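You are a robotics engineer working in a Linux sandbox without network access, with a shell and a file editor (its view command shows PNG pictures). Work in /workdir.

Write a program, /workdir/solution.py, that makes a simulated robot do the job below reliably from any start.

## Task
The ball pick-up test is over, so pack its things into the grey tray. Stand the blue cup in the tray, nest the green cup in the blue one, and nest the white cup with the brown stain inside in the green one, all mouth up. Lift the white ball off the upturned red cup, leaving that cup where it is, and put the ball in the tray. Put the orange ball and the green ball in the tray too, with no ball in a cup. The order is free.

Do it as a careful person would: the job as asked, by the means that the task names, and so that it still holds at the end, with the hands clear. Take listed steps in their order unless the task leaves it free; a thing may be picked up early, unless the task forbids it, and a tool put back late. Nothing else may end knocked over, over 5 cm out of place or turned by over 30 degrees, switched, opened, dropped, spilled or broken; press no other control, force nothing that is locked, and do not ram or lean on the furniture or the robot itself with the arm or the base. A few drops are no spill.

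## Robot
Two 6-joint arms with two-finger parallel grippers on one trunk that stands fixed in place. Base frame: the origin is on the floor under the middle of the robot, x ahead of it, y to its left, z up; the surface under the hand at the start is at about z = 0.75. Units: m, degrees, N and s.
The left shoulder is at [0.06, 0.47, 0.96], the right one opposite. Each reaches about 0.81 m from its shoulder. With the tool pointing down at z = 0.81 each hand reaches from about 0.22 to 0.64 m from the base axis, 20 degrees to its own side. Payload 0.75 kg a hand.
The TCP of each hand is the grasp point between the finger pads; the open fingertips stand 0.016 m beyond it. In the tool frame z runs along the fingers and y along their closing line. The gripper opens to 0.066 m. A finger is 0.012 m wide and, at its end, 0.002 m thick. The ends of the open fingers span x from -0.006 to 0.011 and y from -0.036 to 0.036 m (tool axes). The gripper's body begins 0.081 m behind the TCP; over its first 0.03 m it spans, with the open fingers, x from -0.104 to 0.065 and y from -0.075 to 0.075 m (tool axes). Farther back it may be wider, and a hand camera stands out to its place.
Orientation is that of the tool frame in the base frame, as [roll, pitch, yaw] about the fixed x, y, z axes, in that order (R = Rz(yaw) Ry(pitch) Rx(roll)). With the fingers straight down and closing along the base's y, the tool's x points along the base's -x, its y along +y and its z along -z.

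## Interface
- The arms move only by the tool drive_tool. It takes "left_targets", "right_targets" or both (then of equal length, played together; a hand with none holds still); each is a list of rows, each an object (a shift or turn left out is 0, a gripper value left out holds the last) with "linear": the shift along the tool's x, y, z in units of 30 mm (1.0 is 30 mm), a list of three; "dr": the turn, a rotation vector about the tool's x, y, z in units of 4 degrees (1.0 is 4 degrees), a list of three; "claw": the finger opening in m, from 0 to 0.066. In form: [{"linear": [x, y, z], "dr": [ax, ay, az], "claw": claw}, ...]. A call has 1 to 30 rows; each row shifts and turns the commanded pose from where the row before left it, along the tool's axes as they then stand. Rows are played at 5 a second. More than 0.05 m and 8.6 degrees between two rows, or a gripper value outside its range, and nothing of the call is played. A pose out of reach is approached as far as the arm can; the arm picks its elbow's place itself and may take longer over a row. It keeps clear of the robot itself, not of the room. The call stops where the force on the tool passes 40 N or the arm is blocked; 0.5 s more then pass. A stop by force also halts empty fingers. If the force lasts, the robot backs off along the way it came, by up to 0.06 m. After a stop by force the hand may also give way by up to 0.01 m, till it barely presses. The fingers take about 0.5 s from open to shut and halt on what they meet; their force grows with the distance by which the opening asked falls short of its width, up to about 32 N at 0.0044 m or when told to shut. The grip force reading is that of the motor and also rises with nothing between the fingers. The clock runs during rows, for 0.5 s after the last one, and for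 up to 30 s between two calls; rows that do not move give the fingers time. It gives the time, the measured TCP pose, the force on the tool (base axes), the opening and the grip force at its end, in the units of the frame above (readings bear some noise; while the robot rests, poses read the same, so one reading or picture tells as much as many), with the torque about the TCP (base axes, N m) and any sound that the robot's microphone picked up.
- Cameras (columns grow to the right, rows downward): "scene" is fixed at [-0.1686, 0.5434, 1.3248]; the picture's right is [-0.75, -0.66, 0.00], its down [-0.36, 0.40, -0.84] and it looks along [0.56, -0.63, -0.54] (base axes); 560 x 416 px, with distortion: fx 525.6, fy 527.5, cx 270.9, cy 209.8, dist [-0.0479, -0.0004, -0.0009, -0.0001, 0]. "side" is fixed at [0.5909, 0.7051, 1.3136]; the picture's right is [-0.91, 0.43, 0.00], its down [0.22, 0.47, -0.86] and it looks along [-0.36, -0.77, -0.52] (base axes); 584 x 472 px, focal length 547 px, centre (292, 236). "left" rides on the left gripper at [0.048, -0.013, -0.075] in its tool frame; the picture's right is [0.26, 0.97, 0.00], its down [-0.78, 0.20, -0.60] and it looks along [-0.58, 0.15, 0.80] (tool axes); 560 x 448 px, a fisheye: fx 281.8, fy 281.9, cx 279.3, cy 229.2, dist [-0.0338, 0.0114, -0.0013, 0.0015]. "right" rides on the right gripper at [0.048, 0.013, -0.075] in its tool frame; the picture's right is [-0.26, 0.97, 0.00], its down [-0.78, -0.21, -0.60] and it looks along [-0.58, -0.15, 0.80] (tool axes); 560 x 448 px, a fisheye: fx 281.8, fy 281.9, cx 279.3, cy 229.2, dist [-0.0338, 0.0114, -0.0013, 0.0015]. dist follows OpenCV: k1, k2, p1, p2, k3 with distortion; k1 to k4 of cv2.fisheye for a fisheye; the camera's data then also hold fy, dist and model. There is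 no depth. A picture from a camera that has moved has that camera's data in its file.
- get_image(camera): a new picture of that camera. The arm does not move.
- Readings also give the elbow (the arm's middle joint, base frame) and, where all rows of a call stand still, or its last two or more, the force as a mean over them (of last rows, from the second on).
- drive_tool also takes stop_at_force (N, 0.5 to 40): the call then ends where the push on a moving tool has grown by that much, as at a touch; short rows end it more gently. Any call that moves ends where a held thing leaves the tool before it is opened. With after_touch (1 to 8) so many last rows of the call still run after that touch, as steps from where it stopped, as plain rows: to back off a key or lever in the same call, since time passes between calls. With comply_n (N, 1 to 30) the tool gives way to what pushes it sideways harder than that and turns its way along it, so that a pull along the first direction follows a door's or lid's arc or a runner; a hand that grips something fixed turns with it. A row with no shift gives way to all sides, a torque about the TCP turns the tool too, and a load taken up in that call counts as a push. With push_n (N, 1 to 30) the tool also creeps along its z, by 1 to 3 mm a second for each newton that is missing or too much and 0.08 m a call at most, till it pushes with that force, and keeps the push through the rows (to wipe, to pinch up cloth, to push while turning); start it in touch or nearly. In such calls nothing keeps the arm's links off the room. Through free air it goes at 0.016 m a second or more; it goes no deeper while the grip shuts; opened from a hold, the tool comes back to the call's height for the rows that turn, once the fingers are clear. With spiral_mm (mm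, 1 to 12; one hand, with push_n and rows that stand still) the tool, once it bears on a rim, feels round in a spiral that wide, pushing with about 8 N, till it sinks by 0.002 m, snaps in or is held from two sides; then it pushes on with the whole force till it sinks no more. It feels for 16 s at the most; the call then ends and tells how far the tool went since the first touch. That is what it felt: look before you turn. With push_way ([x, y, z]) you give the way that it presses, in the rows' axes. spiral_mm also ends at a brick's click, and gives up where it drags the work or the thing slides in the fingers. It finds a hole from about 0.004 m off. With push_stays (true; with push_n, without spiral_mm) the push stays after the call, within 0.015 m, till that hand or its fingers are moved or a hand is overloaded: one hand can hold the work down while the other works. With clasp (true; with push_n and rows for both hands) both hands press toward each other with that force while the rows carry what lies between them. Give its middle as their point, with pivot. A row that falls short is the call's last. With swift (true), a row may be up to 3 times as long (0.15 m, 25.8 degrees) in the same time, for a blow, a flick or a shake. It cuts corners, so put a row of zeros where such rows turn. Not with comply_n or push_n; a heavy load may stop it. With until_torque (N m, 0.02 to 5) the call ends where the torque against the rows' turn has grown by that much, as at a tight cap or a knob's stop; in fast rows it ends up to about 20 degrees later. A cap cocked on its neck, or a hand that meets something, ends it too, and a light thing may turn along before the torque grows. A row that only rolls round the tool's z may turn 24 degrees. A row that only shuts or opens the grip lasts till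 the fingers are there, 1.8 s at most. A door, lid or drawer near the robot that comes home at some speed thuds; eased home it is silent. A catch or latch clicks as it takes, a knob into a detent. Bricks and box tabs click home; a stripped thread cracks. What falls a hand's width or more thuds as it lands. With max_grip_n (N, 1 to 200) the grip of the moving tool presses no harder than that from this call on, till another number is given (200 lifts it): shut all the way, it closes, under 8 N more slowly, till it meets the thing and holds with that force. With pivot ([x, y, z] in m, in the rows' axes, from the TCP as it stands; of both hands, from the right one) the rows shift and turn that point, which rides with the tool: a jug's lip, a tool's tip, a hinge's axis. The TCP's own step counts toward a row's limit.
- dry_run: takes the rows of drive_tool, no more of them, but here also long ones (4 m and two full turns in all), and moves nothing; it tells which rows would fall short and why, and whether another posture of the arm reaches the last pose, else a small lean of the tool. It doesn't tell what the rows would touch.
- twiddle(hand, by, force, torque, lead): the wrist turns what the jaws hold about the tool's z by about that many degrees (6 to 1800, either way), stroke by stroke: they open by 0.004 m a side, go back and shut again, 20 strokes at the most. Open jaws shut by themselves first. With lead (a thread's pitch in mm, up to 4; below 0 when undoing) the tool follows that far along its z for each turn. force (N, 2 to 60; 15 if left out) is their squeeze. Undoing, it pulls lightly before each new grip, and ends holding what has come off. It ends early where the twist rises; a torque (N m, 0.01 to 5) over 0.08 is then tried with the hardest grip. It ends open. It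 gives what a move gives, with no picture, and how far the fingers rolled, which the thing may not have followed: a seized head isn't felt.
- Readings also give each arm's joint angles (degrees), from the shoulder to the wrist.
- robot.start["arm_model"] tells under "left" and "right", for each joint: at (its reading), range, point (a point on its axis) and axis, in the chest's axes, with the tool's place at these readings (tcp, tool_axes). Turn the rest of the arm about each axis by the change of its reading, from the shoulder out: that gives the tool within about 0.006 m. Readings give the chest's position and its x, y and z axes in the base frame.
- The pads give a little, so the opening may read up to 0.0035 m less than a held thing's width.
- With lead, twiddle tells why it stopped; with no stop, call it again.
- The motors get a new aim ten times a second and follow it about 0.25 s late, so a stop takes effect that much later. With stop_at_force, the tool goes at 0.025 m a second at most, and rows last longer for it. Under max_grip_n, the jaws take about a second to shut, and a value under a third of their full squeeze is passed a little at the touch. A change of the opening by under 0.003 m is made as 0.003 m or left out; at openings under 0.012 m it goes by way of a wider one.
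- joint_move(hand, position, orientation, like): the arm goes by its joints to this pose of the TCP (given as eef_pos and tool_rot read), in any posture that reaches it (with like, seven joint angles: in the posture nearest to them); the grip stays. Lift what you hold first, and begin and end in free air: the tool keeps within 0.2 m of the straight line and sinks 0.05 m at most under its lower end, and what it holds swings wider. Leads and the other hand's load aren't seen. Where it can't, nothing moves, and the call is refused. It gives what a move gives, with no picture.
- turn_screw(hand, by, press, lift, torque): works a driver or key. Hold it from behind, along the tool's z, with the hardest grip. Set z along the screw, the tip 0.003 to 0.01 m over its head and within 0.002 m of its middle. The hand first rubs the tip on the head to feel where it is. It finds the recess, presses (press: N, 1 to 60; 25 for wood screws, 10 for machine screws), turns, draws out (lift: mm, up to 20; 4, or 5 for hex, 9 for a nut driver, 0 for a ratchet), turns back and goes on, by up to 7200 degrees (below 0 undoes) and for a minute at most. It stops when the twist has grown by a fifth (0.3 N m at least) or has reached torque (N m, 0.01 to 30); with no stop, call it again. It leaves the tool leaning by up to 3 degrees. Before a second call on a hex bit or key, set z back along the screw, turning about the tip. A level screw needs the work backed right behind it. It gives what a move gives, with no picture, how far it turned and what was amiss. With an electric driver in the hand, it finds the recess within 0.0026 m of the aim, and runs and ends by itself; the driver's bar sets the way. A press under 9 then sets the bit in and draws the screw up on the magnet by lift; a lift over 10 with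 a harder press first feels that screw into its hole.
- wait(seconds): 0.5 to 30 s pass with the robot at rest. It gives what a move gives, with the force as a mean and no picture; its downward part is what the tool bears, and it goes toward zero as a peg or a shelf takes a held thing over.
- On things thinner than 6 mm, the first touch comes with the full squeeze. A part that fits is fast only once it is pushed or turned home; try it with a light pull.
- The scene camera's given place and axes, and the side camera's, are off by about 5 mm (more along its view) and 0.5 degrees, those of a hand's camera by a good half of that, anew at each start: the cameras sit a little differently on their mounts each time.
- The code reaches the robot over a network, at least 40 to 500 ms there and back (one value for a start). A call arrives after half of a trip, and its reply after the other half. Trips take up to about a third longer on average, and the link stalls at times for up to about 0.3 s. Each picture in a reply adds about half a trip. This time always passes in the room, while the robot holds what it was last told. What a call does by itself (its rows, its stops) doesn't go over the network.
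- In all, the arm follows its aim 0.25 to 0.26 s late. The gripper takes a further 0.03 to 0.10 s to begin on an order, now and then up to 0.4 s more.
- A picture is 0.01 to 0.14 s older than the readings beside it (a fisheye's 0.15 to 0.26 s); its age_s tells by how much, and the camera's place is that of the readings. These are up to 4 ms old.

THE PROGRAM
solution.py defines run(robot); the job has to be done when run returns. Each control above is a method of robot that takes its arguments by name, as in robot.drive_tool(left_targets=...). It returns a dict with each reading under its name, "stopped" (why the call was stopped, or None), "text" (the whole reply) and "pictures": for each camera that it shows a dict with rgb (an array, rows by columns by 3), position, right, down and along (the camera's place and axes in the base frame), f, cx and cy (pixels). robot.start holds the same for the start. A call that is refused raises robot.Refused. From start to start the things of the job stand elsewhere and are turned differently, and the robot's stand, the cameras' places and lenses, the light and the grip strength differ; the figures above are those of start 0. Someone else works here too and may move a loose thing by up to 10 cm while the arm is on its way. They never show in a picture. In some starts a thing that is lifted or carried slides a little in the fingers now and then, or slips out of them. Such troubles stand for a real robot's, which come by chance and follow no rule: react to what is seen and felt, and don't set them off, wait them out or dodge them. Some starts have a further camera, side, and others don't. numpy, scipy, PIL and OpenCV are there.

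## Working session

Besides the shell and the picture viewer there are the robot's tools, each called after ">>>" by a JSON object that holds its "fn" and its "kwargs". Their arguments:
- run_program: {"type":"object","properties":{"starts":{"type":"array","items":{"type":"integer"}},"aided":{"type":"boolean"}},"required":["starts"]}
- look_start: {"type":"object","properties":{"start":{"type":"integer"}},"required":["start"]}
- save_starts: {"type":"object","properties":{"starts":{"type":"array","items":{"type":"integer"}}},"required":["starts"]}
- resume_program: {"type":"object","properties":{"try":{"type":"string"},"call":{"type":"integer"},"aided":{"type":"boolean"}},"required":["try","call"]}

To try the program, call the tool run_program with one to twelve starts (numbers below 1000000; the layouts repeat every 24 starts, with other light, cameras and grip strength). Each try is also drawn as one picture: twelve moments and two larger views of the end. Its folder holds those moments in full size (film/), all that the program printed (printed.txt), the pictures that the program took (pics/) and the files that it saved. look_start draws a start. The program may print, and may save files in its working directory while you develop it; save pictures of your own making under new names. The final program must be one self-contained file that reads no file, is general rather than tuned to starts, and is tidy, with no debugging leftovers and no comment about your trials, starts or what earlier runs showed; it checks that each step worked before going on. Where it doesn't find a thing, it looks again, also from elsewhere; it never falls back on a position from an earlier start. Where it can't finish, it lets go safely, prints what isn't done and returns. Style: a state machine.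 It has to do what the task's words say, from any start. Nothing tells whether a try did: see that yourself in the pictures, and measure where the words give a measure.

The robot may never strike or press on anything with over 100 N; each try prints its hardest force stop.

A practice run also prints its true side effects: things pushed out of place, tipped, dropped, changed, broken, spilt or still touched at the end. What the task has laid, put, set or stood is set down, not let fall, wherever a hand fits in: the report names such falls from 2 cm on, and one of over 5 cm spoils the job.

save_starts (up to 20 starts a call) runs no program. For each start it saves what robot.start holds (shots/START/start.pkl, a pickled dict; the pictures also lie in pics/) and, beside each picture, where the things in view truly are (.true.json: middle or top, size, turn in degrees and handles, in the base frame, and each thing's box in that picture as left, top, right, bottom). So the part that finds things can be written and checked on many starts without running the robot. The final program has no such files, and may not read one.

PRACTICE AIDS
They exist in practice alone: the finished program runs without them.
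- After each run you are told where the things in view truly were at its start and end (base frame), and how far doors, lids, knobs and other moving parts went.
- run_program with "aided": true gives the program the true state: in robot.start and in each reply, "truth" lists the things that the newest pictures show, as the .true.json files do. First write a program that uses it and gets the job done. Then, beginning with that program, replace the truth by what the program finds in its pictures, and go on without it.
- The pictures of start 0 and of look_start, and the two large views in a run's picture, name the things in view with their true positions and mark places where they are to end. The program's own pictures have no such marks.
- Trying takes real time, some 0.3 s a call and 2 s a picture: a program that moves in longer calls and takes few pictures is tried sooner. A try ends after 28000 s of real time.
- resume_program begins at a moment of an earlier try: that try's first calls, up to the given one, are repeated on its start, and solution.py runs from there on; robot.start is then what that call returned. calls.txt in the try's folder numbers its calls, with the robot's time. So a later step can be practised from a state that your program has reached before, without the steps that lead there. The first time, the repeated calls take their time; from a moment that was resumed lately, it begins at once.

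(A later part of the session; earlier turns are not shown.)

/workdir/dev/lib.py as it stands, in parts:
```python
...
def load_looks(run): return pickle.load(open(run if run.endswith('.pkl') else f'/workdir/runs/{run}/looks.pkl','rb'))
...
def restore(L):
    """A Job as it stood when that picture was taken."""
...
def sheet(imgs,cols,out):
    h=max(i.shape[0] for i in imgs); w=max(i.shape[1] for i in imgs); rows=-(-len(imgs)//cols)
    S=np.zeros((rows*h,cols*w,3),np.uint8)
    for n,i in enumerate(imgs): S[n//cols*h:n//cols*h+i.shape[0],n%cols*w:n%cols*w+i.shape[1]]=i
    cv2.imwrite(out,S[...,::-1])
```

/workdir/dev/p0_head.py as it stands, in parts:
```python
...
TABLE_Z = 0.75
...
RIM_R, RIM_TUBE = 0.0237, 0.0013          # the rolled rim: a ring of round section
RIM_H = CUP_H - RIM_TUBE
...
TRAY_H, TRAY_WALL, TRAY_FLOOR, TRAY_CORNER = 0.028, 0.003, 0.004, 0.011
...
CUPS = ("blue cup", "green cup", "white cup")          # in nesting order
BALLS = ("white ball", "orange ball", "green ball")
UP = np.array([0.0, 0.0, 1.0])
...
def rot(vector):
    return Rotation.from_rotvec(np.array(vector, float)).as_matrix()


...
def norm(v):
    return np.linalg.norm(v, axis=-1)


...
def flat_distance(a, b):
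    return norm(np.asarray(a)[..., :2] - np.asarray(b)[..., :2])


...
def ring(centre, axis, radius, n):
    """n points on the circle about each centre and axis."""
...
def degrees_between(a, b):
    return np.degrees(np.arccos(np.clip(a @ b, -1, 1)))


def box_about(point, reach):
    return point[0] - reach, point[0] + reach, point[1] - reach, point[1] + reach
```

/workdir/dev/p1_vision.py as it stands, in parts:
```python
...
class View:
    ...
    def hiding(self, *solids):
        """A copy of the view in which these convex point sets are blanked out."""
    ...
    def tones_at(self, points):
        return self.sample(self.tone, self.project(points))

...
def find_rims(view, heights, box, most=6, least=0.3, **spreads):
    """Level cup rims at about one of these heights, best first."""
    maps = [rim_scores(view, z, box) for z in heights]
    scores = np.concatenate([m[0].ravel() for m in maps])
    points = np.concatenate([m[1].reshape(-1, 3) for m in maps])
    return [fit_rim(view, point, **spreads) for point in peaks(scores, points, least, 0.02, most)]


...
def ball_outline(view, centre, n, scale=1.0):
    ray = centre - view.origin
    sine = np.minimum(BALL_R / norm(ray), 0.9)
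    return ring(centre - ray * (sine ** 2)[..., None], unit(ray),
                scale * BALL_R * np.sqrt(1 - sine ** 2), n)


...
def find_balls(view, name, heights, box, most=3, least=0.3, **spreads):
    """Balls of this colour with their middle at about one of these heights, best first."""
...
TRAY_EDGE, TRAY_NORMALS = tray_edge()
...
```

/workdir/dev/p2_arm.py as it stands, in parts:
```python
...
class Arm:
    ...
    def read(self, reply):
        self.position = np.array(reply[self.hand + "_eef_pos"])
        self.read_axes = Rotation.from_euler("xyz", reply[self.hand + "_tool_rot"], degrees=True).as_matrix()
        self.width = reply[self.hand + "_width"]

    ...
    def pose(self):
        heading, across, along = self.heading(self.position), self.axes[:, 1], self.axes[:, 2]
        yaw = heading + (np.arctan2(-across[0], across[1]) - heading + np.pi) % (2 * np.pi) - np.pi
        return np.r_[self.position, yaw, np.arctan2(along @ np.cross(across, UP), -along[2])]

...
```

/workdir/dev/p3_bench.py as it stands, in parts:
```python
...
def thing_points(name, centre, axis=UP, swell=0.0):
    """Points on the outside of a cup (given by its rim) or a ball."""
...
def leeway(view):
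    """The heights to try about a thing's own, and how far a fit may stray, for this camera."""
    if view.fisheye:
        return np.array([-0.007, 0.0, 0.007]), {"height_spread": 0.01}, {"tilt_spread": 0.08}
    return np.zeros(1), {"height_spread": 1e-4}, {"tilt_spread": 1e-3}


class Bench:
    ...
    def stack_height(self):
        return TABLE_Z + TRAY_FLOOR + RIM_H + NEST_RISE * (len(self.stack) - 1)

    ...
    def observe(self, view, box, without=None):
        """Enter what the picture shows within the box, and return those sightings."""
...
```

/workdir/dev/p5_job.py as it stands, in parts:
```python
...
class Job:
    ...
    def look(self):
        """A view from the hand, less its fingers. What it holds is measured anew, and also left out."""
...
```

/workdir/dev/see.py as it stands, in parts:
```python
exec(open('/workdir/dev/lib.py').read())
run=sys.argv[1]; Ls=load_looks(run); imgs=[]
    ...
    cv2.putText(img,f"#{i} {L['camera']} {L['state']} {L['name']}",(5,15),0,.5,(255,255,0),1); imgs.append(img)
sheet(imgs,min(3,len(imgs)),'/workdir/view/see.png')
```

```bash
cd /workdir && cat > dev/t.py <<'E'
exec(open('/workdir/dev/lib.py').read())
imgs=[]
for run,i in (('007_start0',23),('007_start1',25),('007_start2',24),('007_start2',30),('007_start2',33),('007_start2',38)):
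    L=load_looks(run)[i]; img=cv2.imdecode(L['pic']['rgb'],1); cv2.putText(img,f"{run} #{i} {L['state']} {L['name']}",(5,15),0,.5,(255,255,0),1); imgs.append(img)
sheet(imgs,3,'view/see.png')
E
python3 dev/t.py; awk '/APPROACH green ball/{f=1} f' runs/007_start2/log.txt | cut -c1-150 | grep -v " move " | tail -n +22 | head -80
```

```text
 287.7 c140   picture #40 right
 287.7 c140     near green ball [440.0 51.0 832.6] s0.79/0.45 off[1.0 2.0 -0.4] moved[-0.5 -0.4 0.4] tool[1.7 0.0 3.4]
 287.7 c140     seen tray [465.9 54.4 760.1] s0.76/0.31 tilt7.0 off[-0.1 4.4 10.1]
 287.7 c140     seen orange ball [463.0 7.9 774.4] s1.00/1.00 off[2.0 0.9 0.4]
 292.2 c141 SET_DOWN green ball right  (0.449 0.046 0.778 y68 l20) 
 294.4 c143   picture #41 right
 294.4 c143     near green ball [448.9 43.6 809.5] s0.83/0.48 off[0.9 1.6 0.5] moved[-0.4 -0.0 -0.2] tool[1.9 0.4 3.5]
 299.0 c145 CHECK green ball right  (0.449 0.044 0.778 y68 l20) 
 305.0 c149   picture #42 right
 305.0 c149     seen white cup [434.0 107.2 811.7] s1.00/0.72 tilt0.4 off[-3.0 1.2 1.5]
 305.0 c149     seen orange ball [473.3 -5.2 774.0] s1.00/1.00 off[1.3 1.8 -0.0]
 305.0 c149     seen green ball [445.5 43.6 773.7] s1.00/1.00 off[-0.5 1.6 -0.3]
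 305.0 c149 CHOOSE green ball right  (0.449 0.044 0.778 y68 l20) ['blue cup', 'green cup', 'white cup']
 305.0 c149 INSPECT green ball right  (0.449 0.044 0.778 y68 l20) 
 308.4 c151   picture #43 right
 308.4 c151     seen white cup [434.2 115.0 801.8] s1.00/0.47 tilt1.2 off[-2.8 9.0 -2.4]
 308.4 c151     seen orange ball [470.6 -4.5 771.2] s1.00/1.00 off[-1.4 2.5 -2.8]
 308.4 c151     seen green ball [442.1 44.1 771.7] s1.00/1.00 off[-3.9 2.1 -2.3]
 308.4 c151 CHOOSE green ball right  (0.449 0.044 0.778 y68 l20) ['blue cup', 'green cup', 'white cup']
 308.4 c151 SEARCH white ball right  (0.449 0.044 0.778 y68 l20) 
 315.0 c153   picture #44 side
 315.0 c153     seen tray [465.0 59.9 750.0] s0.63/0.36 tilt0.0 off[3.0 9.9 -0.0]
 315.0 c153     seen orange ball [467.8 3.5 772.0] s1.00/1.00 off[-4.2 10.5 -2.0]
 315.0 c154   picture #45 scene
 315.0 c154     seen tray [454.9 53.1 750.0] s0.96/0.65 tilt0.0 off[-7.1 3.1 -0.0]
 315.0 c154     seen white cup [430.7 109.0 810.7] s1.00/1.00 tilt0.0 off[-6.3 3.0 0.5]
 315.0 c154     seen orange ball [464.5 -6.6 772.0] s1.00/1.00 off[-7.5 0.4 -2.0]
 315.0 c154     seen green ball [438.6 43.5 772.0] s0.90/0.90 off[-7.4 1.5 -2.0]
 324.6 c156   picture #46 left
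 324.6 c156     seen tray [475.9 68.5 750.3] s0.77/0.46 tilt1.0 off[13.9 18.5 0.3]
 324.6 c156     seen orange ball [487.0 11.6 776.9] s1.00/1.00 off[15.0 18.6 2.9]
 324.6 c156     seen green ball [456.2 60.4 777.0] s1.00/1.00 off[10.2 18.4 3.0]
 330.3 c158   picture #47 left
 330.3 c158     seen white cup [452.2 121.0 816.1] s1.00/0.40 tilt4.3 off[15.2 15.0 5.9]
 336.1 c160   picture #48 left
 336.1 c160     seen tray [474.6 56.7 750.7] s0.77/0.38 tilt2.2 off[12.6 6.7 0.7]
 340.9 c162   picture #49 left
 340.9 c162     seen nothing
 347.5 c164   picture #50 left
 347.5 c164     seen white cup [447.3 128.4 816.7] s0.90/0.90 tilt2.4 off[10.3 22.4 6.5]
 347.5 c164   tilt [ 6.8 -0.8  0. ]
 347.5 c164     seen white cup [444.4 133.7 811.4] s0.89/0.89 tilt0.6 off[7.4 27.7 1.2]
 347.5 c164     seen green ball [456.6 73.2 774.2] s0.92/0.77 off[-20.4 2.2 0.2]
 363.0 c167   picture #51 right
 363.0 c167     seen white cup [418.3 110.8 810.4] s1.00/1.00 tilt0.9 off[-18.7 4.8 0.2]
 363.0 c167     seen orange ball [462.1 3.3 766.0] s0.97/0.97 off[-9.9 10.3 -8.0]
 363.0 c167     seen green ball [431.6 49.7 769.3] s1.00/1.00 off[-14.4 7.7 -4.7]
 368.4 c169   picture #52 right
 368.4 c169     seen nothing
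 373.6 c171   picture #53 right
 373.6 c171     seen nothing
 378.8 c173   picture #54 right
 378.8 c173     seen nothing
 384.1 c175   picture #55 right
 384.1 c175     seen orange ball [454.8 3.3 768.0] s0.87/0.87 off[-17.2 10.3 -6.0]
 384.1 c175 CHOOSE white ball right  (0.449 0.044 0.778 y68 l20) ['blue cup', 'green cup', 'white cup']
 384.1 c175 SEARCH white ball right  (0.449 0.044 0.778 y68 l20) 
 391.1 c177   picture #56 side
 391.1 c177     seen orange ball [467.9 3.5 772.0] s1.00/1.00 off[-4.1 10.5 -2.0]
 391.1 c178   picture #57 scene
 391.1 c178     seen tray [454.4 52.1 750.0] s0.83/0.56 tilt0.0 off[-7.6 2.1 -0.0]
 391.1 c178     seen white cup [430.8 108.9 810.7] s1.00/1.00 tilt0.0 off[-6.2 2.9 0.5]
 391.1 c178     seen orange ball [464.5 -6.6 772.0] s1.00/1.00 off[-7.5 0.4 -2.0]
 391.1 c178     seen green ball [438.6 43.5 772.0] s0.90/0.90 off[-7.4 1.5 -2.0]
 402.3 c180   picture #58 left
 402.3 c180     seen orange ball [482.3 19.0 773.9] s1.00/1.00 off[10.3 26.0 -0.1]
 402.3 c180     seen green ball [453.1 66.8 774.1] s1.00/1.00 off[-23.9 -4.2 0.1]
 407.9 c182   picture #59 left
 407.9 c182     seen white cup [441.0 131.2 815.4] s1.00/0.42 tilt2.1 off[4.0 25.2 5.2]
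 413.2 c184   picture #60 left
 413.2 c184     seen tray [470.4 60.0 749.4] s0.86/0.30 tilt0.8 off[8.4 10.0 -0.6]
 413.2 c184     seen white cup [442.4 112.7 804.9] s1.00/0.49 tilt1.4 off[5.4 6.7 0.7]
 418.4 c186   picture #61 left
 418.4 c186     seen nothing
 424.5 c188   picture #62 left
 424.5 c188     seen white cup [445.7 133.7 810.8] s0.92/0.92 tilt0.8 off[8.7 27.7 0.6]
 437.4 c191   picture #63 right
 437.4 c191     seen white cup [419.6 111.6 808.7] s1.00/1.00 tilt1.2 off[-17.4 5.6 -1.5]
 437.4 c191     seen orange ball [461.6 2.5 766.1] s0.97/0.97 off[-10.4 9.5 -7.9]
 437.4 c191     seen green ball [432.1 49.8 768.2] s1.00/1.00 off[-13.9 7.8 -5.8]
```

View /workdir/view/see.png

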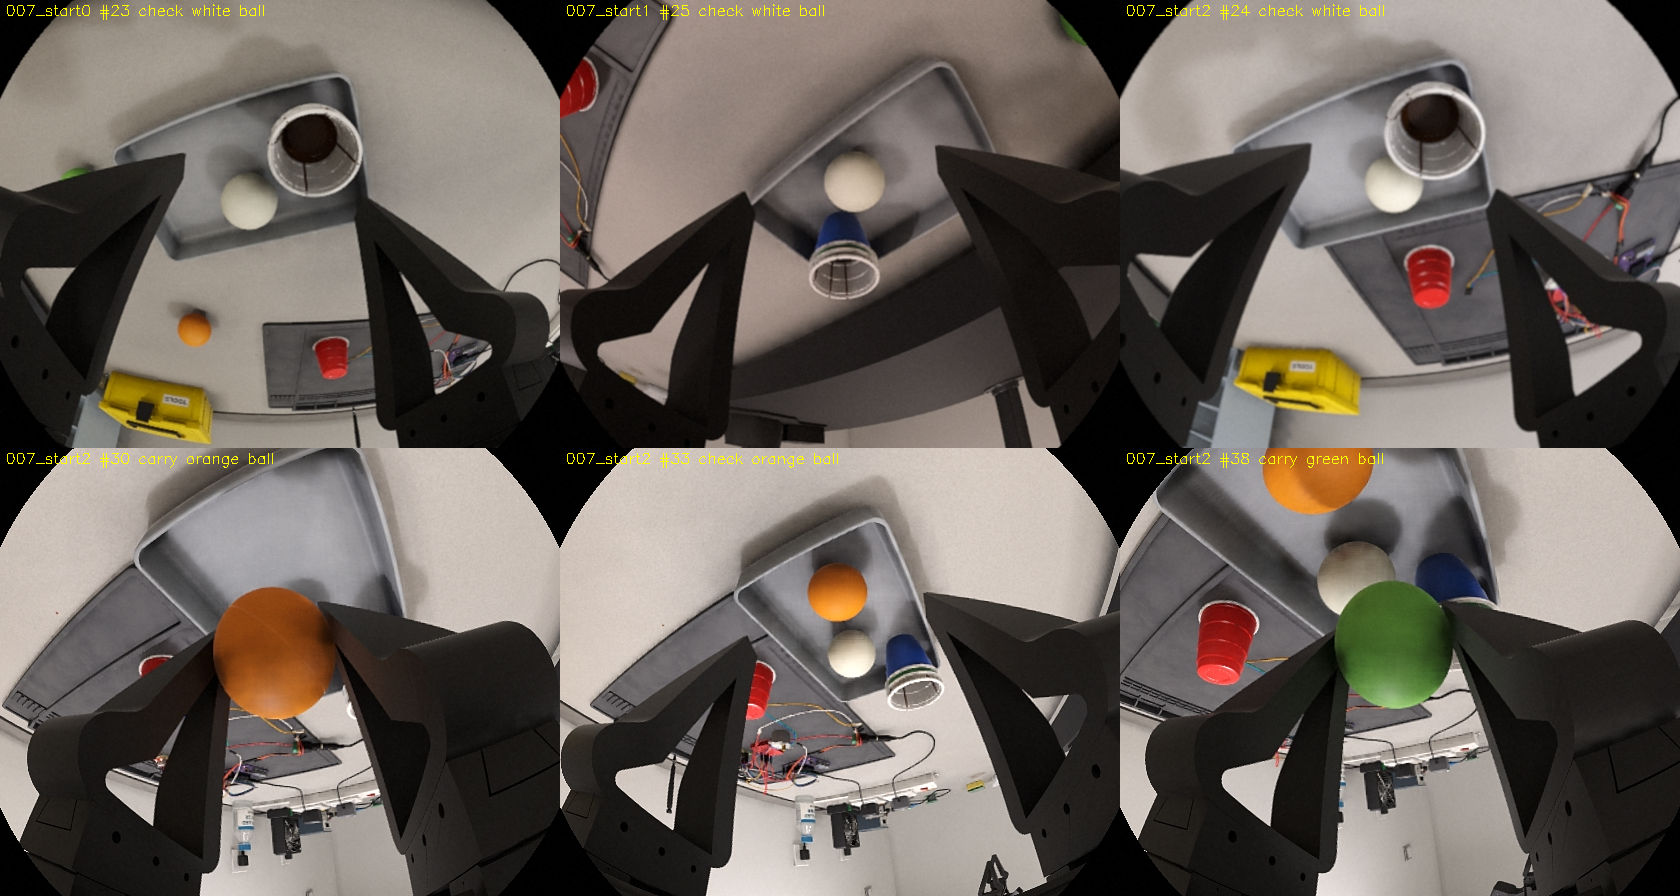

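```bash
cd /workdir && cat > dev/t.py <<'E'
exec(open('/workdir/dev/lib.py').read())
for run in ('007_start0','007_start1','007_start2','007_start3'):
    for i,L in enumerate(load_looks(run)):
        if L['camera'] not in ('left','right') or not L['truth']: continue
        T=[t for t in L['truth'] if 'tennis' in t['name'] or 'ball' in t['name']]
        if i==0: print([t['name'] for t in L['truth']])
        W=[t for t in T if 'white' in t['name']]
        if not W or L['name']=='white ball' and L['hold']: continue
        c=np.array(W[0]['centre']); j,pic=restore(L); v=j.look()
        if flat_distance(c,j.arm.position)>.2: continue
        fs=find_balls(v,'white ball',c[2]+np.array([-.007,0,.007]),box_about(c,.04),height_spread=.01)
        tt=v.tones_at(ball_outline(v,c,20,.5))
        s=''
        for f in fs[:2]:
            light=np.nan_to_num(v.tones_at(ball_outline(v,f.centre,20,.6))[:,0],nan=-9)
            s+=' | %s s%.2f/%.2f L%.2f'%(((f.centre-c)*1000).round(),f.support,f.cover,np.percentile(light,85))
        print(run[-6:],i,L['state'],'z%.3f'%c[2],np.nanmedian(tt,0) if np.isfinite(tt).any() else 'hid',s)
E
python3 dev/t.py 2>&1 | head -90
```

```text
['small plastic cup', 'ball tray', 'small plastic cup', 'stained plastic cup', 'table tennis ball', 'table tennis ball', 'table tennis ball', 'ball tray', 'barrel power plug', 'taped wire joint', 'barrel power jack', 'red spare wire', 'orange extension wire', 'brown extension wire', 'white return wire', 'yellow link wire']
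['small plastic cup', 'ball tray', 'small plastic cup', 'stained plastic cup', 'table tennis ball', 'table tennis ball', 'table tennis ball', 'ball tray', 'barrel power plug', 'barrel power jack', 'taped wire joint', 'red spare wire', 'orange extension wire', 'brown extension wire', 'bench scale tare button', 'motor power cord']
['small plastic cup', 'ball tray', 'small plastic cup', 'stained plastic cup', 'table tennis ball', 'table tennis ball', 'table tennis ball', 'ball tray', 'bench scale tare button', 'barrel power plug', 'battery tester slider', 'cleaning cloth', 'barrel power jack', 'taped wire joint', 'battery tester', 'bench scale']
['small plastic cup', 'ball tray', 'small plastic cup', 'stained plastic cup', 'table tennis ball', 'table tennis ball', 'table tennis ball', 'ball tray', 'barrel power plug', 'taped wire joint', 'bench scale tare button', 'barrel power jack', 'yellow link wire', 'white return wire', 'cleaning cloth', 'red spare wire']
```

```bash
cd /workdir && python3 - <<'E'
exec(open('/workdir/dev/lib.py').read())
for run in ('007_start0','007_start1','007_start2','007_start3'):
    Ls=load_looks(run)
    for t in Ls[0]['truth'][:8]: print({k:v for k,v in t.items() if k not in('box','handles')})
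    print([sum('tennis' in t['name'] for t in L['truth']) for L in Ls])
    print([sum('plastic cup' in t['name'] for t in L['truth']) for L in Ls])
    print()
E
```

```text
{'name': 'small plastic cup', 'centre': [0.425, 0.239, 0.772], 'size': [0.05, 0.05, 0.045], 'yaw': 115.0, 'tilt': 0, 'foot_top_z': [0.75, 0.795]}
{'name': 'ball tray', 'top': [0.336, -0.028, 0.754], 'size': [0.164, 0.104], 'yaw': 106.0}
{'name': 'small plastic cup', 'centre': [0.281, 0.282, 0.772], 'size': [0.05, 0.05, 0.045], 'yaw': -99.0, 'tilt': 0, 'foot_top_z': [0.75, 0.795]}
{'name': 'stained plastic cup', 'centre': [0.343, 0.163, 0.772], 'size': [0.05, 0.05, 0.045], 'yaw': -14.0, 'tilt': 0, 'foot_top_z': [0.75, 0.795]}
{'name': 'table tennis ball', 'centre': [0.587, 0.07, 0.816], 'size': [0.04, 0.04, 0.04], 'yaw': -90.0, 'tilt': 0, 'foot_top_z': [0.796, 0.836]}
{'name': 'table tennis ball', 'centre': [0.524, -0.099, 0.77], 'size': [0.04, 0.04, 0.04], 'yaw': -85.0, 'tilt': 0, 'foot_top_z': [0.75, 0.79]}
{'name': 'table tennis ball', 'centre': [0.34, -0.174, 0.77], 'size': [0.04, 0.04, 0.04], 'yaw': 44.0, 'tilt': 0, 'foot_top_z': [0.75, 0.79]}
{'name': 'ball tray', 'centre': [0.336, -0.028, 0.764], 'size': [0.17, 0.11, 0.028], 'yaw': 106.0, 'tilt': 0, 'foot_top_z': [0.75, 0.778]}
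[3, 3, 3, 3, 3, 3, 3, 3, 3, 3, 3, 3, 3, 3, 3, 3, 3, 3, 3, 3, 3, 3, 3, 3, 3, 3, 3, 3, 3, 3, 3, 3, 3, 3, 3, 3, 3, 3, 3, 3]
[3, 3, 3, 4, 4, 4, 3, 3, 3, 4, 4, 4, 3, 4, 4, 4, 4, 4, 4, 4, 4, 4, 4, 4, 3, 3, 4, 4, 4, 4, 4, 4, 4, 4, 4, 4, 4, 4, 4, 4]

{'name': 'small plastic cup', 'centre': [0.364, 0.212, 0.772], 'size': [0.05, 0.05, 0.045], 'yaw': -103.0, 'tilt': 0, 'foot_top_z': [0.75, 0.795]}
{'name': 'ball tray', 'top': [0.293, -0.071, 0.754], 'size': [0.164, 0.104], 'yaw': 85.0}
{'name': 'small plastic cup', 'centre': [0.343, 0.295, 0.772], 'size': [0.05, 0.05, 0.045], 'yaw': 36.0, 'tilt': 0, 'foot_top_z': [0.75, 0.795]}
{'name': 'stained plastic cup', 'centre': [0.279, 0.066, 0.772], 'size': [0.05, 0.05, 0.045], 'yaw': -154.0, 'tilt': 0, 'foot_top_z': [0.75, 0.795]}
{'name': 'table tennis ball', 'centre': [0.537, 0.02, 0.816], 'size': [0.04, 0.04, 0.04], 'yaw': -90.0, 'tilt': 0, 'foot_top_z': [0.796, 0.836]}
{'name': 'table tennis ball', 'centre': [0.476, -0.201, 0.77], 'size': [0.04, 0.04, 0.04], 'yaw': -14.0, 'tilt': 0, 'foot_top_z': [0.75, 0.79]}
{'name': 'table tennis ball', 'centre': [0.303, -0.279, 0.77], 'size': [0.04, 0.04, 0.04], 'yaw': -24.0, 'tilt': 0, 'foot_top_z': [0.75, 0.79]}
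{'name': 'ball tray', 'centre': [0.293, -0.071, 0.764], 'size': [0.17, 0.11, 0.028], 'yaw': 85.0, 'tilt': 0, 'foot_top_z': [0.75, 0.778]}
[3, 3, 3, 3, 3, 3, 3, 3, 3, 3, 3, 3, 3, 3, 3, 3, 3, 3, 3, 3, 3, 3, 3, 3, 3, 3, 3, 3, 3, 3, 3, 3, 3, 3, 3, 3, 3, 3, 3, 3, 3, 3, 3, 3, 3, 3, 3]
[3, 3, 3, 4, 4, 4, 3, 3, 3, 4, 4, 4, 4, 4, 4, 4, 4, 4, 4, 4, 4, 4, 4, 4, 4, 4, 3, 3, 3, 3, 3, 3, 3, 4, 4, 4, 4, 4, 4, 4, 3, 4, 4, 4, 4, 4, 4]

{'name': 'small plastic cup', 'centre': [0.305, 0.253, 0.772], 'size': [0.05, 0.05, 0.045], 'yaw': -52.0, 'tilt': 0, 'foot_top_z': [0.75, 0.795]}
{'name': 'ball tray', 'top': [0.459, 0.052, 0.754], 'size': [0.164, 0.104], 'yaw': -90.0}
{'name': 'small plastic cup', 'centre': [0.371, 0.451, 0.772], 'size': [0.05, 0.05, 0.045], 'yaw': -75.0, 'tilt': 0, 'foot_top_z': [0.75, 0.795]}
{'name': 'stained plastic cup', 'centre': [0.32, 0.144, 0.772], 'size': [0.05, 0.05, 0.045], 'yaw': -63.0, 'tilt': 0, 'foot_top_z': [0.75, 0.795]}
{'name': 'table tennis ball', 'centre': [0.587, 0.07, 0.816], 'size': [0.04, 0.04, 0.04], 'yaw': -90.0, 'tilt': 0, 'foot_top_z': [0.796, 0.836]}
{'name': 'table tennis ball', 'centre': [0.42, -0.123, 0.77], 'size': [0.04, 0.04, 0.04], 'yaw': 20.0, 'tilt': 0, 'foot_top_z': [0.75, 0.79]}
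{'name': 'table tennis ball', 'centre': [0.386, -0.235, 0.77], 'size': [0.04, 0.04, 0.04], 'yaw': -101.0, 'tilt': 0, 'foot_top_z': [0.75, 0.79]}
{'name': 'ball tray', 'centre': [0.459, 0.052, 0.764], 'size': [0.17, 0.11, 0.028], 'yaw': -90.0, 'tilt': 0, 'foot_top_z': [0.75, 0.778]}
[3, 3, 3, 3, 3, 3, 3, 3, 3, 3, 3, 3, 3, 3, 3, 3, 3, 3, 3, 3, 3, 3, 3, 3, 3, 3, 3, 3, 3, 3, 3, 3, 3, 3, 3, 3, 3, 3, 3, 3, 3, 3, 3, 3, 3, 3, 3, 3, 3, 3, 3, 3, 3, 3, 3, 3, 3, 3, 3, 3, 3, 3, 3, 3, 3, 3, 3, 3, 3, 3, 3, 3]
[3, 3, 3, 4, 4, 4, 3, 3, 3, 4, 4, 4, 4, 3, 4, 4, 4, 4, 4, 4, 4, 4, 4, 4, 4, 4, 4, 4, 4, 4, 4, 4, 4, 4, 4, 3, 4, 4, 4, 4, 4, 4, 4, 4, 3, 3, 4, 3, 3, 3, 3, 4, 3, 4, 3, 3, 3, 3, 4, 3, 3, 3, 3, 4, 3, 4, 3, 3, 3, 3, 4, 4]

{'name': 'small plastic cup', 'centre': [0.342, 0.136, 0.772], 'size': [0.05, 0.05, 0.045], 'yaw': -42.0, 'tilt': 0, 'foot_top_z': [0.75, 0.795]}
{'name': 'ball tray', 'top': [0.374, -0.086, 0.754], 'size': [0.164, 0.104], 'yaw': 82.0}
{'name': 'small plastic cup', 'centre': [0.429, 0.207, 0.772], 'size': [0.05, 0.05, 0.045], 'yaw': -51.0, 'tilt': 0, 'foot_top_z': [0.75, 0.795]}
{'name': 'stained plastic cup', 'centre': [0.203, 0.258, 0.772], 'size': [0.05, 0.05, 0.045], 'yaw': -99.0, 'tilt': 0, 'foot_top_z': [0.75, 0.795]}
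{'name': 'table tennis ball', 'centre': [0.587, 0.07, 0.816], 'size': [0.04, 0.04, 0.04], 'yaw': -90.0, 'tilt': 0, 'foot_top_z': [0.796, 0.836]}
{'name': 'table tennis ball', 'centre': [0.521, -0.197, 0.77], 'size': [0.04, 0.04, 0.04], 'yaw': 112.0, 'tilt': 0, 'foot_top_z': [0.75, 0.79]}
{'name': 'table tennis ball', 'centre': [0.414, -0.226, 0.77], 'size': [0.04, 0.04, 0.04], 'yaw': -35.0, 'tilt': 0, 'foot_top_z': [0.75, 0.79]}
{'name': 'ball tray', 'centre': [0.374, -0.086, 0.764], 'size': [0.17, 0.11, 0.028], 'yaw': 82.0, 'tilt': 0, 'foot_top_z': [0.75, 0.778]}
[3, 3, 3, 3, 3, 3, 3, 3, 3, 3, 3, 3, 3, 3, 3, 3, 3, 3, 3, 3, 3, 3, 3, 3, 3, 3, 3, 3, 3, 3, 3, 3, 3, 3, 3, 3, 3, 3, 3, 3, 3, 3, 3, 3, 3]
[3, 4, 4, 4, 4, 4, 3, 3, 3, 4, 4, 4, 3, 3, 3, 3, 3, 3, 3, 3, 3, 3, 3, 3, 4, 4, 4, 4, 4, 4, 4, 4, 4, 4, 4, 4, 4, 4, 4, 4, 4, 4, 4, 4, 4]
```

```bash
cd /workdir && cat >> dev/lib.py <<'E'
def named_truth(T):
    cups=[t for t in T if 'plastic cup' in t['name'] and 'centre' in t][:3]; balls=[t for t in T if 'tennis' in t['name']][:3]
    d={n:t for n,t in zip(CUPS+BALLS,cups+balls)}; d['tray']=[t for t in T if t['name']=='ball tray' and 'centre' in t][0]
    return d
E
cat > dev/t.py <<'E'
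exec(open('/workdir/dev/lib.py').read())
for run in ('007_start0','007_start1','007_start2','007_start3'):
    for i,L in enumerate(load_looks(run)):
        if L['camera'] not in ('left','right') or not L['truth']: continue
        if L['name']=='white ball' and L['hold']: continue
        c=np.array(named_truth(L['truth'])['white ball']['centre']); j,pic=restore(L); v=j.look()
        if flat_distance(c,j.arm.position)>.2: continue
        fs=find_balls(v,'white ball',c[2]+np.array([-.007,0,.007]),box_about(c,.04),height_spread=.01)
        tt=v.tones_at(ball_outline(v,c,20,.5))
        s=''
        for f in fs[:2]:
            light=np.nan_to_num(v.tones_at(ball_outline(v,f.centre,20,.6))[:,0],nan=-9)
            s+=' | %s s%.2f/%.2f L%.2f'%(((f.centre-c)*1000).round(),f.support,f.cover,np.percentile(light,85))
        print(run[-6:],i,L['state'],'z%.3f'%c[2],np.nanmedian(tt,0) if np.isfinite(tt).any() else 'hid',s)
E
python3 dev/t.py 2>&1 | grep -v hid | head -90
```

```text
start0 18 approach z0.816 [ 0.24 -0.01 -0.04]  | [-1. -3.  2.] s1.00/1.00 L0.32 | [ 30. -23.  -6.] s0.30/0.30 L0.32
start0 19 grip z0.816 [-0.25  0.01 -0.1 ]  | [-2. -4.  1.] s1.00/1.00 L-0.09 | [ 20. -37.  -2.] s0.05/0.05 L-0.04
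start0 20 grip z0.816 [-0.1   0.   -0.08]  | [ 28. -22.  -4.] s0.53/0.53 L0.26 | [-3. -4.  1.] s0.98/0.98 L0.21
start0 23 check z0.774 [ 0.04 -0.01 -0.06]  | [ 4. -3. -2.] s0.90/0.90 L0.19 | [-27.  37.   2.] s0.45/0.45 L-0.59
start0 26 search z0.774 [ 0.14 -0.01 -0.05]  | [ 3. -4. -4.] s0.92/0.92 L0.26 | [-27.  -6. -14.] s0.49/0.40 L-0.00
start0 27 approach z0.774 [-0.36 -0.02  0.03]  | [-8. 40. -2.] s1.00/0.60 L0.04 | [19. -2. 22.] s0.77/0.45 L-0.03
start0 32 check z0.774 [-0.11  0.01 -0.08]  | [ 5.  9. -9.] s0.70/0.70 L0.14 | [ 23.  26. -11.] s0.39/0.28 L0.12
start0 33 approach z0.774 [-0.42  0.29 -0.57]  | [20. 33. -3.] s0.65/0.65 L0.13 | [10.  7. 10.] s0.65/0.65 L0.11
start0 34 grip z0.774 [-0.67  0.07 -0.12]  | [18. 36. -4.] s0.78/0.53 L0.18 | [14. 29. -0.] s0.74/0.48 L0.18
start0 35 grip z0.774 [-0.72  0.12 -0.15]  | [22. 40. -1.] s0.71/0.53 L0.17 | [16. 30.  2.] s0.56/0.38 L0.16
start0 38 check z0.774 [-0.66 -0.03 -0.13]  | [ -5.  34. -10.] s0.82/0.82 L0.26 | [ 2.  4. 12.] s0.45/0.45 L0.24
start0 39 inspect z0.774 [-0.27 -0.01 -0.04]  | [-4. 14. -2.] s0.98/0.98 L0.18 | [-17.  -1. -12.] s0.28/0.28 L-0.09
start1 18 approach z0.816 [-0.24  0.01 -0.1 ]  | [0. 3. 8.] s1.00/1.00 L0.23 | [10. 15. -2.] s0.63/0.63 L0.26
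start1 19 approach z0.816 [-0.15 -0.   -0.1 ]  | [-1.  4.  8.] s1.00/1.00 L0.29 | [31. 34. -9.] s0.33/0.33 L0.29
start1 20 grip z0.816 [-0.37  0.01 -0.11]  | [-2.  4.  6.] s1.00/1.00 L0.11 | [23. 24. -6.] s0.22/0.22 L0.29
start1 21 grip z0.816 [-0.64  0.03 -0.17]  | [-2.  4.  7.] s0.97/0.97 L-0.20 | [21. 15.  1.] s0.22/0.22 L-0.11
start1 25 check z0.774 [ 0.12 -0.01 -0.06]  | [-3.  7. -0.] s0.98/0.98 L0.35 | [ 39. -17.  -4.] s0.18/0.18 L-0.11
start1 28 search z0.774 [-0.7  -0.02  0.02]  | [22. -4.  6.] s0.25/0.17 L-0.12 | [ 35. -30.   6.] s0.12/0.08 L0.00
start1 33 search z0.774 [ 0.02 -0.01 -0.07]  | [ 1.  9. -2.] s1.00/1.00 L0.23
start1 37 carry z0.774 [-0.59  0.   -0.11] 
start1 39 check z0.774 [-0.08  0.03 -0.09]  | [12.  8. -9.] s0.80/0.80 L0.25 | [-6. 18.  2.] s0.22/0.15 L0.10
start1 43 carry z0.774 [ 0.    0.01 -0.09]  | [ 2.  7. -3.] s0.78/0.78 L0.24 | [ -2. -17.   7.] s0.15/0.12 L-0.10
start1 44 set_down z0.774 [-0.1   0.01 -0.1 ]  | [ 2.  9. -4.] s0.62/0.55 L0.18 | [23. 26. -9.] s0.16/0.10 L0.20
start1 46 inspect z0.774 [-0.57  0.   -0.1 ]  | [ 6. 11. -2.] s0.63/0.63 L0.17 | [21. 32. -9.] s0.35/0.35 L0.13
start2 3 carry z0.816 [-0.69 -0.    0.03]  | [ 27. -31.  14.] s0.43/0.43 L-0.03 | [ -2. -35.  12.] s0.35/0.35 L-0.04
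start2 4 set_down z0.816 [-0.08  0.01 -0.02]  | [ 19. -22.   7.] s0.53/0.53 L0.06 | [-30. -34.   5.] s0.33/0.33 L0.06
start2 9 carry z0.816 [-0.62  0.    0.  ]  | [ 1. 20.  3.] s1.00/0.62 L0.21 | [-0. 20.  3.] s1.00/0.62 L0.22
start2 10 carry z0.816 [-0.41 -0.   -0.02]  | [ 1. 19.  2.] s1.00/0.70 L0.32 | [-1. 20.  3.] s1.00/0.70 L0.32
start2 11 set_down z0.816 [-0.75  0.    0.02]  | [ 4. 19.  1.] s1.00/0.43 L-0.12 | [ 13. -31.  14.] s0.38/0.38 L-0.08
start2 16 carry z0.816 [-0.71  0.   -0.02]  | [ 2. 19.  2.] s1.00/0.88 L0.12 | [ 1. 20.  3.] s1.00/0.88 L0.12
start2 17 set_down z0.816 [-0.71  0.    0.01]  | [ 3. 19.  1.] s1.00/0.48 L0.02 | [-3. 21.  5.] s1.00/0.47 L0.02
start2 19 approach z0.816 [-0.09 -0.   -0.04]  | [ 5. 15. -1.] s1.00/1.00 L0.21 | [ 5. 15. -0.] s1.00/1.00 L0.21
start2 20 grip z0.816 [-0.32 -0.   -0.07]  | [ 5. 12. -0.] s1.00/1.00 L-0.07 | [ 18. -39.   6.] s0.43/0.27 L-0.11
start2 21 grip z0.816 [ 0.06 -0.   -0.06]  | [ 34.  -2. -10.] s0.48/0.48 L0.29 | [ 6. 12. -0.] s0.97/0.97 L0.27
start2 24 check z0.774 [-0.   -0.01 -0.04]  | [ 5. 13. -2.] s0.88/0.88 L0.27 | [  0.  35. -10.] s0.35/0.35 L0.02
start2 31 carry z0.774 [-0.37 -0.01 -0.08] 
start2 33 check z0.774 [-0.08  0.02 -0.09]  | [ 4. 22. -7.] s0.83/0.83 L0.32 | [-1.  4.  4.] s0.88/0.88 L0.31
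start2 38 carry z0.774 [-0.42  0.03 -0.11]  | [10. 10. -8.] s0.74/0.48 L-0.19 | [3. 0. 2.] s0.97/0.63 L-0.25
start2 39 carry z0.774 [-0.1   0.02 -0.08]  | [2. 2. 1.] s0.92/0.92 L0.23 | [ 0. -5. -0.] s0.30/0.30 L0.11
start2 40 carry z0.774 [-0.51  0.05 -0.13] 
start2 42 check z0.774 [-0.17 -0.02 -0.12]  | [-2.  1.  0.] s0.73/0.73 L0.16 | [-2.  1.  1.] s0.73/0.73 L0.16
start2 43 inspect z0.774 [-0.02 -0.02 -0.08]  | [-6.  2. -1.] s0.78/0.78 L0.17 | [ 8. 18. -2.] s0.50/0.50 L0.12
start2 46 search z0.774 [-0.21 -0.15 -0.28]  | [18. 17. -7.] s0.87/0.43 L0.12 | [ -1.  29. -10.] s0.30/0.15 L-0.10
start2 58 search z0.774 [-0.22 -0.11 -0.22]  | [28.  0. -5.] s0.47/0.32 L0.11 | [ 5. 27.  2.] s0.88/0.38 L0.02
start2 70 search z0.774 [-0.15 -0.07 -0.18]  | [ 3. 26.  2.] s0.83/0.42 L0.16 | [16.  8.  7.] s0.59/0.38 L0.13
start2 71 inspect z0.774 [-0.17 -0.02 -0.06]  | [ 2. 15.  1.] s0.95/0.95 L0.22 | [-13.  25.   3.] s0.32/0.32 L0.03
start3 24 approach z0.816 [ 0.29 -0.02 -0.02]  | [-3. -1.  2.] s0.97/0.97 L0.31
start3 25 grip z0.816 [-0.21  0.01 -0.08]  | [-1. -0.  1.] s1.00/1.00 L-0.04 | [ 19. -30.  -1.] s0.15/0.15 L0.01
start3 26 grip z0.816 [-0.12 -0.   -0.06]  | [ 30. -16.  -7.] s0.50/0.50 L0.16 | [-1. -1.  1.] s0.97/0.97 L0.11
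start3 29 check z0.774 [ 0.1  -0.01 -0.03]  | [-4. -3. -4.] s0.97/0.97 L0.16 | [-22. -11.   7.] s0.27/0.27 L0.09
start3 30 approach z0.774 [-0.26 -0.02  0.02] 
start3 33 carry z0.774 [ 0.16 -0.02 -0.02]  | [-4. -4. -3.] s1.00/1.00 L0.20 | [38. 42.  3.] s0.39/0.32 L-0.17
start3 34 set_down z0.774 [ 0.12 -0.02 -0.02]  | [-3. -4. -3.] s1.00/0.90 L0.19 | [31. 37.  1.] s0.18/0.18 L-0.29
start3 35 carry z0.774 [ 0.16 -0.02 -0.02]  | [-2. -5. -3.] s1.00/1.00 L0.20 | [33. 41.  4.] s0.32/0.32 L0.02
start3 36 set_down z0.774 [ 0.16 -0.02 -0.02]  | [-3. -5. -3.] s0.98/0.78 L0.22
start3 37 check z0.774 [ 0.08 -0.01 -0.03]  | [-2. -1. -3.] s1.00/1.00 L0.13 | [-37. -23.   4.] s0.20/0.20 L-0.35
start3 43 check z0.774 [-0.12 -0.02 -0.07]  | [-3. 11. -8.] s0.72/0.47 L0.10 | [14. 11.  8.] s0.41/0.33 L0.07
start3 44 inspect z0.774 [ 0.14 -0.02 -0.03]  | [ 0. -0. -4.] s1.00/1.00 L0.19 | [-31. -31.   9.] s0.47/0.47 L-0.42
```

```bash
cd /workdir && cat > dev/t.py <<'E'
exec(open('/workdir/dev/lib.py').read())
for run,i in (('007_start0',23),('007_start1',25),('007_start2',33),('007_start2',43)):
    L=load_looks(run)[i]; j,pic=restore(L); v=j.look(); b=j.bench; T=named_truth(L['truth'])
    print(run,i,b.at,b.stack,j.arm.tilt,T['white cup']['centre'],T['white ball']['centre'])
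    box=box_about(j.goal,.14)
    offsets,height,tilt=leeway(v)
    heights=np.arange(TABLE_Z+RIM_H-.007,b.stack_height()+.01,.007)
    for r in find_rims(v,heights,box,**height,**tilt): print('  rim',r.centre*1000,r.support,r.cover,degrees_between(r.axis,UP))
    for f in find_balls(v,'white ball',.772+offsets,box,most=6,**height): print('  ball',f.centre*1000,f.support,f.cover)
E
python3 dev/t.py
```

```text
007_start0 23 {'red cup': array([0.59, 0.07, 0.8 ]), 'orange ball': array([ 0.52, -0.1 ,  0.77]), 'green ball': array([ 0.34, -0.18,  0.77]), 'white cup': array([0.3 , 0.02, 0.81])} ['blue cup', 'green cup', 'white cup'] [0. 0. 0.] [0.304, 0.016, 0.789] [0.353, -0.023, 0.774]
  rim [304.92  14.19 811.24] 0.9861111111111112 0.9861111111111112 1.0304319788858627
  rim [492.66  53.15 814.08] 0.5517241379310345 0.4444444444444444 5.543130289907806
  rim [316.16 -76.24 794.92] 0.22727272727272727 0.1388888888888889 0.9068286841864733
  ball [363.97 -27.84 762.26] 0.6833333333333333 0.6833333333333333
  ball [261.3  -21.04 761.99] 0.4166666666666667 0.4166666666666667
  ball [248.22 -57.32 771.52] 0.25 0.25
  ball [ 300.27 -105.92  769.66] 0.3191489361702128 0.25
  ball [330.04  26.94 767.24] 0.45 0.45
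  ball [228.3    4.99 764.04] 0.275 0.18333333333333332
007_start1 25 {'red cup': array([0.54, 0.02, 0.8 ]), 'orange ball': array([ 0.47, -0.2 ,  0.77]), 'green ball': array([ 0.3 , -0.28,  0.77]), 'white cup': array([ 0.27, -0.01,  0.81])} ['blue cup', 'green cup', 'white cup'] [-0.02  0.03  0.  ] [0.277, -0.019, 0.789] [0.312, -0.064, 0.774]
  rim [274.19 -11.   810.23] 1.0 1.0 0.3111665610890764
  rim [256.24  12.72 790.39] 0.6388888888888888 0.6388888888888888 6.198604457968662
  rim [369.11   1.8  801.26] 0.35135135135135137 0.18055555555555555 0.6067705756089463
  rim [ 318.96 -124.22  794.49] 0.25 0.20833333333333334 0.9869616810371485
  rim [242.72 -73.4  807.63] 0.3409090909090909 0.20833333333333334 2.170837222092194
  rim [ 290.83 -122.91  785.94] 0.18181818181818182 0.1111111111111111 0.41046435198928466
  ball [302.63 -51.79 763.95] 0.75 0.75
  ball [233.8   43.61 758.71] 0.7333333333333333 0.7333333333333333
  ball [233.01  66.66 778.73] 0.48333333333333334 0.48333333333333334
  ball [212.95  48.73 766.69] 0.5666666666666667 0.5666666666666667
  ball [207.32 -19.16 769.26] 0.4166666666666667 0.4166666666666667
  ball [197.72 -63.92 764.54] 0.40540540540540543 0.25
007_start2 33 {'red cup': array([0.59, 0.08, 0.8 ]), 'green ball': array([ 0.39, -0.23,  0.77]), 'white ball': array([0.48, 0.08, 0.78]), 'white cup': array([0.44, 0.12, 0.81])} ['blue cup', 'green cup', 'white cup'] [0. 0. 0.] [0.439, 0.106, 0.789] [0.478, 0.071, 0.774]
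  rim [436.87 117.66 795.27] 0.8333333333333334 0.7638888888888888 2.2626220238756605
  rim [563.72  46.76 786.91] 0.7142857142857143 0.2777777777777778 2.2347425198080653
  rim [435.91 109.43 815.81] 1.0 0.8611111111111112 1.8818056698573737
  rim [552.2   31.07 800.39] 0.7307692307692307 0.2638888888888889 2.5031520295837946
  rim [414.94  59.44 813.61] 0.2972972972972973 0.1527777777777778 1.1083459129755122
  rim [520.23  26.01 813.44] 0.3191489361702128 0.20833333333333334 2.700575180428261
  ball [481.88  94.85 765.48] 0.8833333333333333 0.8833333333333333
  ball [476.83  75.07 778.45] 0.9 0.9
  ball [419.48 -28.53 755.83] 0.35 0.35
  ball [433.9  152.5  779.73] 0.6666666666666666 0.6666666666666666
  ball [415.66 -62.57 780.55] 0.23809523809523808 0.16666666666666666
  ball [482.66 -49.3  775.58] 0.18333333333333332 0.18333333333333332
007_start2 43 {'red cup': array([0.59, 0.08, 0.8 ]), 'white ball': array([0.49, 0.07, 0.77]), 'orange ball': array([ 0.47, -0.01,  0.77]), 'white cup': array([0.43, 0.11, 0.81]), 'green ball': array([0.45, 0.04, 0.77])} ['blue cup', 'green cup', 'white cup'] [-0.01  0.03  0.  ] [0.437, 0.106, 0.789] [0.477, 0.071, 0.774]
  rim [434.34 115.17 801.6 ] 1.0 0.4722222222222222 1.1799585793255116
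  rim [539.36  44.78 800.6 ] 0.4583333333333333 0.4583333333333333 4.5753193036173245
  rim [494.73 172.43 786.79] 0.4126984126984127 0.3611111111111111 0.7278242357277638
  rim [509.59  80.41 807.3 ] 0.4166666666666667 0.4166666666666667 1.497328182363247
  rim [478.7  145.63 807.88] 0.3389830508474576 0.2777777777777778 1.4662726681084821
  rim [506.35  37.93 816.01] 0.3888888888888889 0.3888888888888889 0.8978878230156885
  ball [481.77 165.39 772.76] 0.40425531914893614 0.31666666666666665
  ball [452.68 145.16 762.59] 0.9090909090909091 0.5
  ball [472.53  74.38 770.18] 0.75 0.75
  ball [408.55 -32.77 783.93] 0.4166666666666667 0.4166666666666667
  ball [393.43  70.2  765.49] 0.43333333333333335 0.43333333333333335
  ball [369.74 -24.77 780.83] 0.3235294117647059 0.18333333333333332
```

```bash
cd /workdir && cat > dev/t_looks.py <<'E'
"""Re-run observe() on the logged hand pictures and compare with the truth."""
exec(open('/workdir/dev/lib.py').read())
import multiprocessing as mp, os
def tpos(n,t):
    c=np.array(t['centre'])
    return c+(0,0,-.014 if n=='tray' else 0 if n in BALLS else .0212)
def one(run):
    out=[]
    for i,L in enumerate(load_looks(run)):
        if L['camera'] not in ('left','right') or not L['truth'] or L['state'] in('grip','set_down'): continue
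        j,pic=restore(L); v=j.look(); T=named_truth(L['truth']); P={n:tpos(n,t) for n,t in T.items()}
        centre=j.goal[:3] if L['state'] in('approach','carry','check') else j.arm.position+.04*np.r_[np.cos(j.arm.pose[3]),np.sin(j.arm.pose[3]),0]
        t0=time.process_time(); seen=j.bench.observe(v,box_about(centre,.15),None if j.hold is None else j.name); dt=time.process_time()-t0
        for n,p in P.items():
            if j.hold is not None and n==j.name: continue
            if n in CUPS and (T[n]['tilt']>20 or any(flat_distance(p,P[o])<.01 and P[o][2]>p[2] and not (j.hold is not None and o==j.name) for o in CUPS if o!=n)): 
                if n in seen and T[n]['tilt']>20: out.append((run,i,L['state'],n,'TIPPED SEEN',0,None,dt))
                continue
            occ=[thing_points(o,q) for o,q in P.items() if o not in (n,'tray') and not (n in CUPS and o in CUPS and flat_distance(p,q)<.01) and (n=='tray' or norm(q-v.origin)<norm(p-v.origin))]
            pts=p+(TRAY_EDGE+TRAY_H*UP)@rot(np.radians(T[n]['yaw'])*UP).T if n=='tray' else ball_outline(v,p,40) if n in BALLS else ring(p,UP,RIM_R,40)
            vis=np.isfinite(v.hiding(*occ).tones_at(pts)[:,0]).mean()
            inbox=np.max(abs(p-centre)[:2])<.13
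            if n in seen:
                e=(seen[n].centre-p)*1000
                out.append((run,i,L['state'],n,'FALSE' if norm(e)>32 else 'ok',vis,(e,seen[n].support,seen[n].cover),dt))
            elif inbox and vis>(.4 if n=='tray' else .7): out.append((run,i,L['state'],n,'MISS',vis,None,dt))
    return out
if __name__=='__main__':
    runs=[os.path.basename(d) for a in sys.argv[1:] for d in sorted(glob.glob('/workdir/runs/'+a)) if os.path.exists(d+'/looks.pkl')]
    with mp.Pool(2) as p: R=sum(p.map(one,runs,1),[])
    pickle.dump(R,open('/tmp/R.pkl','wb'))
    for r in R:
        if r[4]!='ok': print(r[0],r[1],r[2],r[3],r[4],'vis%.2f'%r[5],'' if r[6] is None else '%s s%.2f/%.2f'%(r[6][0].round(),r[6][1],r[6][2]))
    for n in ('tray',)+CUPS+BALLS:
        ok=[r for r in R if r[3]==n and r[4]=='ok']; E=np.array([r[6][0] for r in ok])
        if ok: print('%-11s ok %d miss %d false %d  |xy| p50 %.0f p95 %.0f  |z| p50 %.0f p95 %.0f  support p5 %.2f'%(n,len(ok),sum(r[3]==n and r[4]=='MISS' for r in R),sum(r[3]==n and r[4]=='FALSE' for r in R),*np.percentile(norm(E[:,:2]),[50,95]),*np.percentile(abs(E[:,2]),[50,95]),np.percentile([r[6][1] for r in ok],5)))
    print('cpu %.2f'%np.mean([r[7] for r in R]))
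E
export OMP_NUM_THREADS=1; time python3 dev/t_looks.py '007*'
```

```text
007_start0 11 check green cup MISS vis1.00 
007_start0 17 check white cup MISS vis1.00 
007_start0 32 check white ball MISS vis1.00 
007_start0 33 approach orange ball FALSE vis0.68 [17. 36. -8.] s0.96/0.75
007_start0 36 carry white cup MISS vis0.90 
007_start0 38 check white cup MISS vis1.00 
007_start0 38 check white ball MISS vis1.00 
007_start1 0 approach white ball FALSE vis1.00 [-18. -29.   1.] s0.93/0.93
007_start1 11 check green cup MISS vis1.00 
007_start1 17 check white cup MISS vis1.00 
007_start1 25 check white ball MISS vis1.00 
007_start1 39 check white ball MISS vis1.00 
007_start1 43 carry white ball MISS vis1.00 
007_start1 46 inspect white ball MISS vis0.85 
007_start2 0 approach white ball FALSE vis1.00 [  2.  43. -17.] s0.95/0.95
007_start2 5 check tray MISS vis0.68 
007_start2 12 check green cup MISS vis1.00 
007_start2 12 check tray MISS vis0.71 
007_start2 13 approach white ball FALSE vis1.00 [22. 32. -5.] s0.91/0.53
007_start2 18 check white cup MISS vis1.00 
007_start2 18 check tray MISS vis0.71 
007_start2 24 check tray MISS vis0.76 
007_start2 30 carry tray MISS vis0.42 
007_start2 33 check tray MISS vis0.89 
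007_start2 38 carry tray MISS vis0.41 
007_start2 39 carry tray MISS vis0.50 
007_start2 42 check white ball MISS vis0.78 
007_start2 42 check tray MISS vis0.78 
007_start2 43 inspect white ball MISS vis0.82 
007_start2 43 inspect tray MISS vis0.85 
007_start3 11 check green cup MISS vis1.00 
007_start3 12 approach white cup MISS vis1.00 
007_start3 15 approach white cup MISS vis1.00 
007_start3 18 approach white cup MISS vis1.00 
007_start3 21 approach white cup MISS vis1.00 
007_start3 29 check white ball MISS vis1.00 
007_start3 43 check white ball MISS vis0.88 
tray        ok 56 miss 10 false 0  |xy| p50 8 p95 18  |z| p50 2 p95 5  support p5 0.77
blue cup    ok 10 miss 0 false 0  |xy| p50 6 p95 10  |z| p50 1 p95 5  support p5 1.00
green cup   ok 16 miss 4 false 0  |xy| p50 7 p95 15  |z| p50 2 p95 4  support p5 1.00
white cup   ok 31 miss 9 false 0  |xy| p50 6 p95 13  |z| p50 3 p95 7  support p5 0.99
white ball  ok 33 miss 10 false 3  |xy| p50 8 p95 23  |z| p50 2 p95 6  support p5 0.91
orange ball ok 32 miss 0 false 1  |xy| p50 6 p95 22  |z| p50 2 p95 6  support p5 0.96
green ball  ok 25 miss 0 false 0  |xy| p50 7 p95 24  |z| p50 2 p95 6  support p5 1.00
cpu 0.87
real	1m6.741s
user	1m31.709s
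sys	0m18.492s
```

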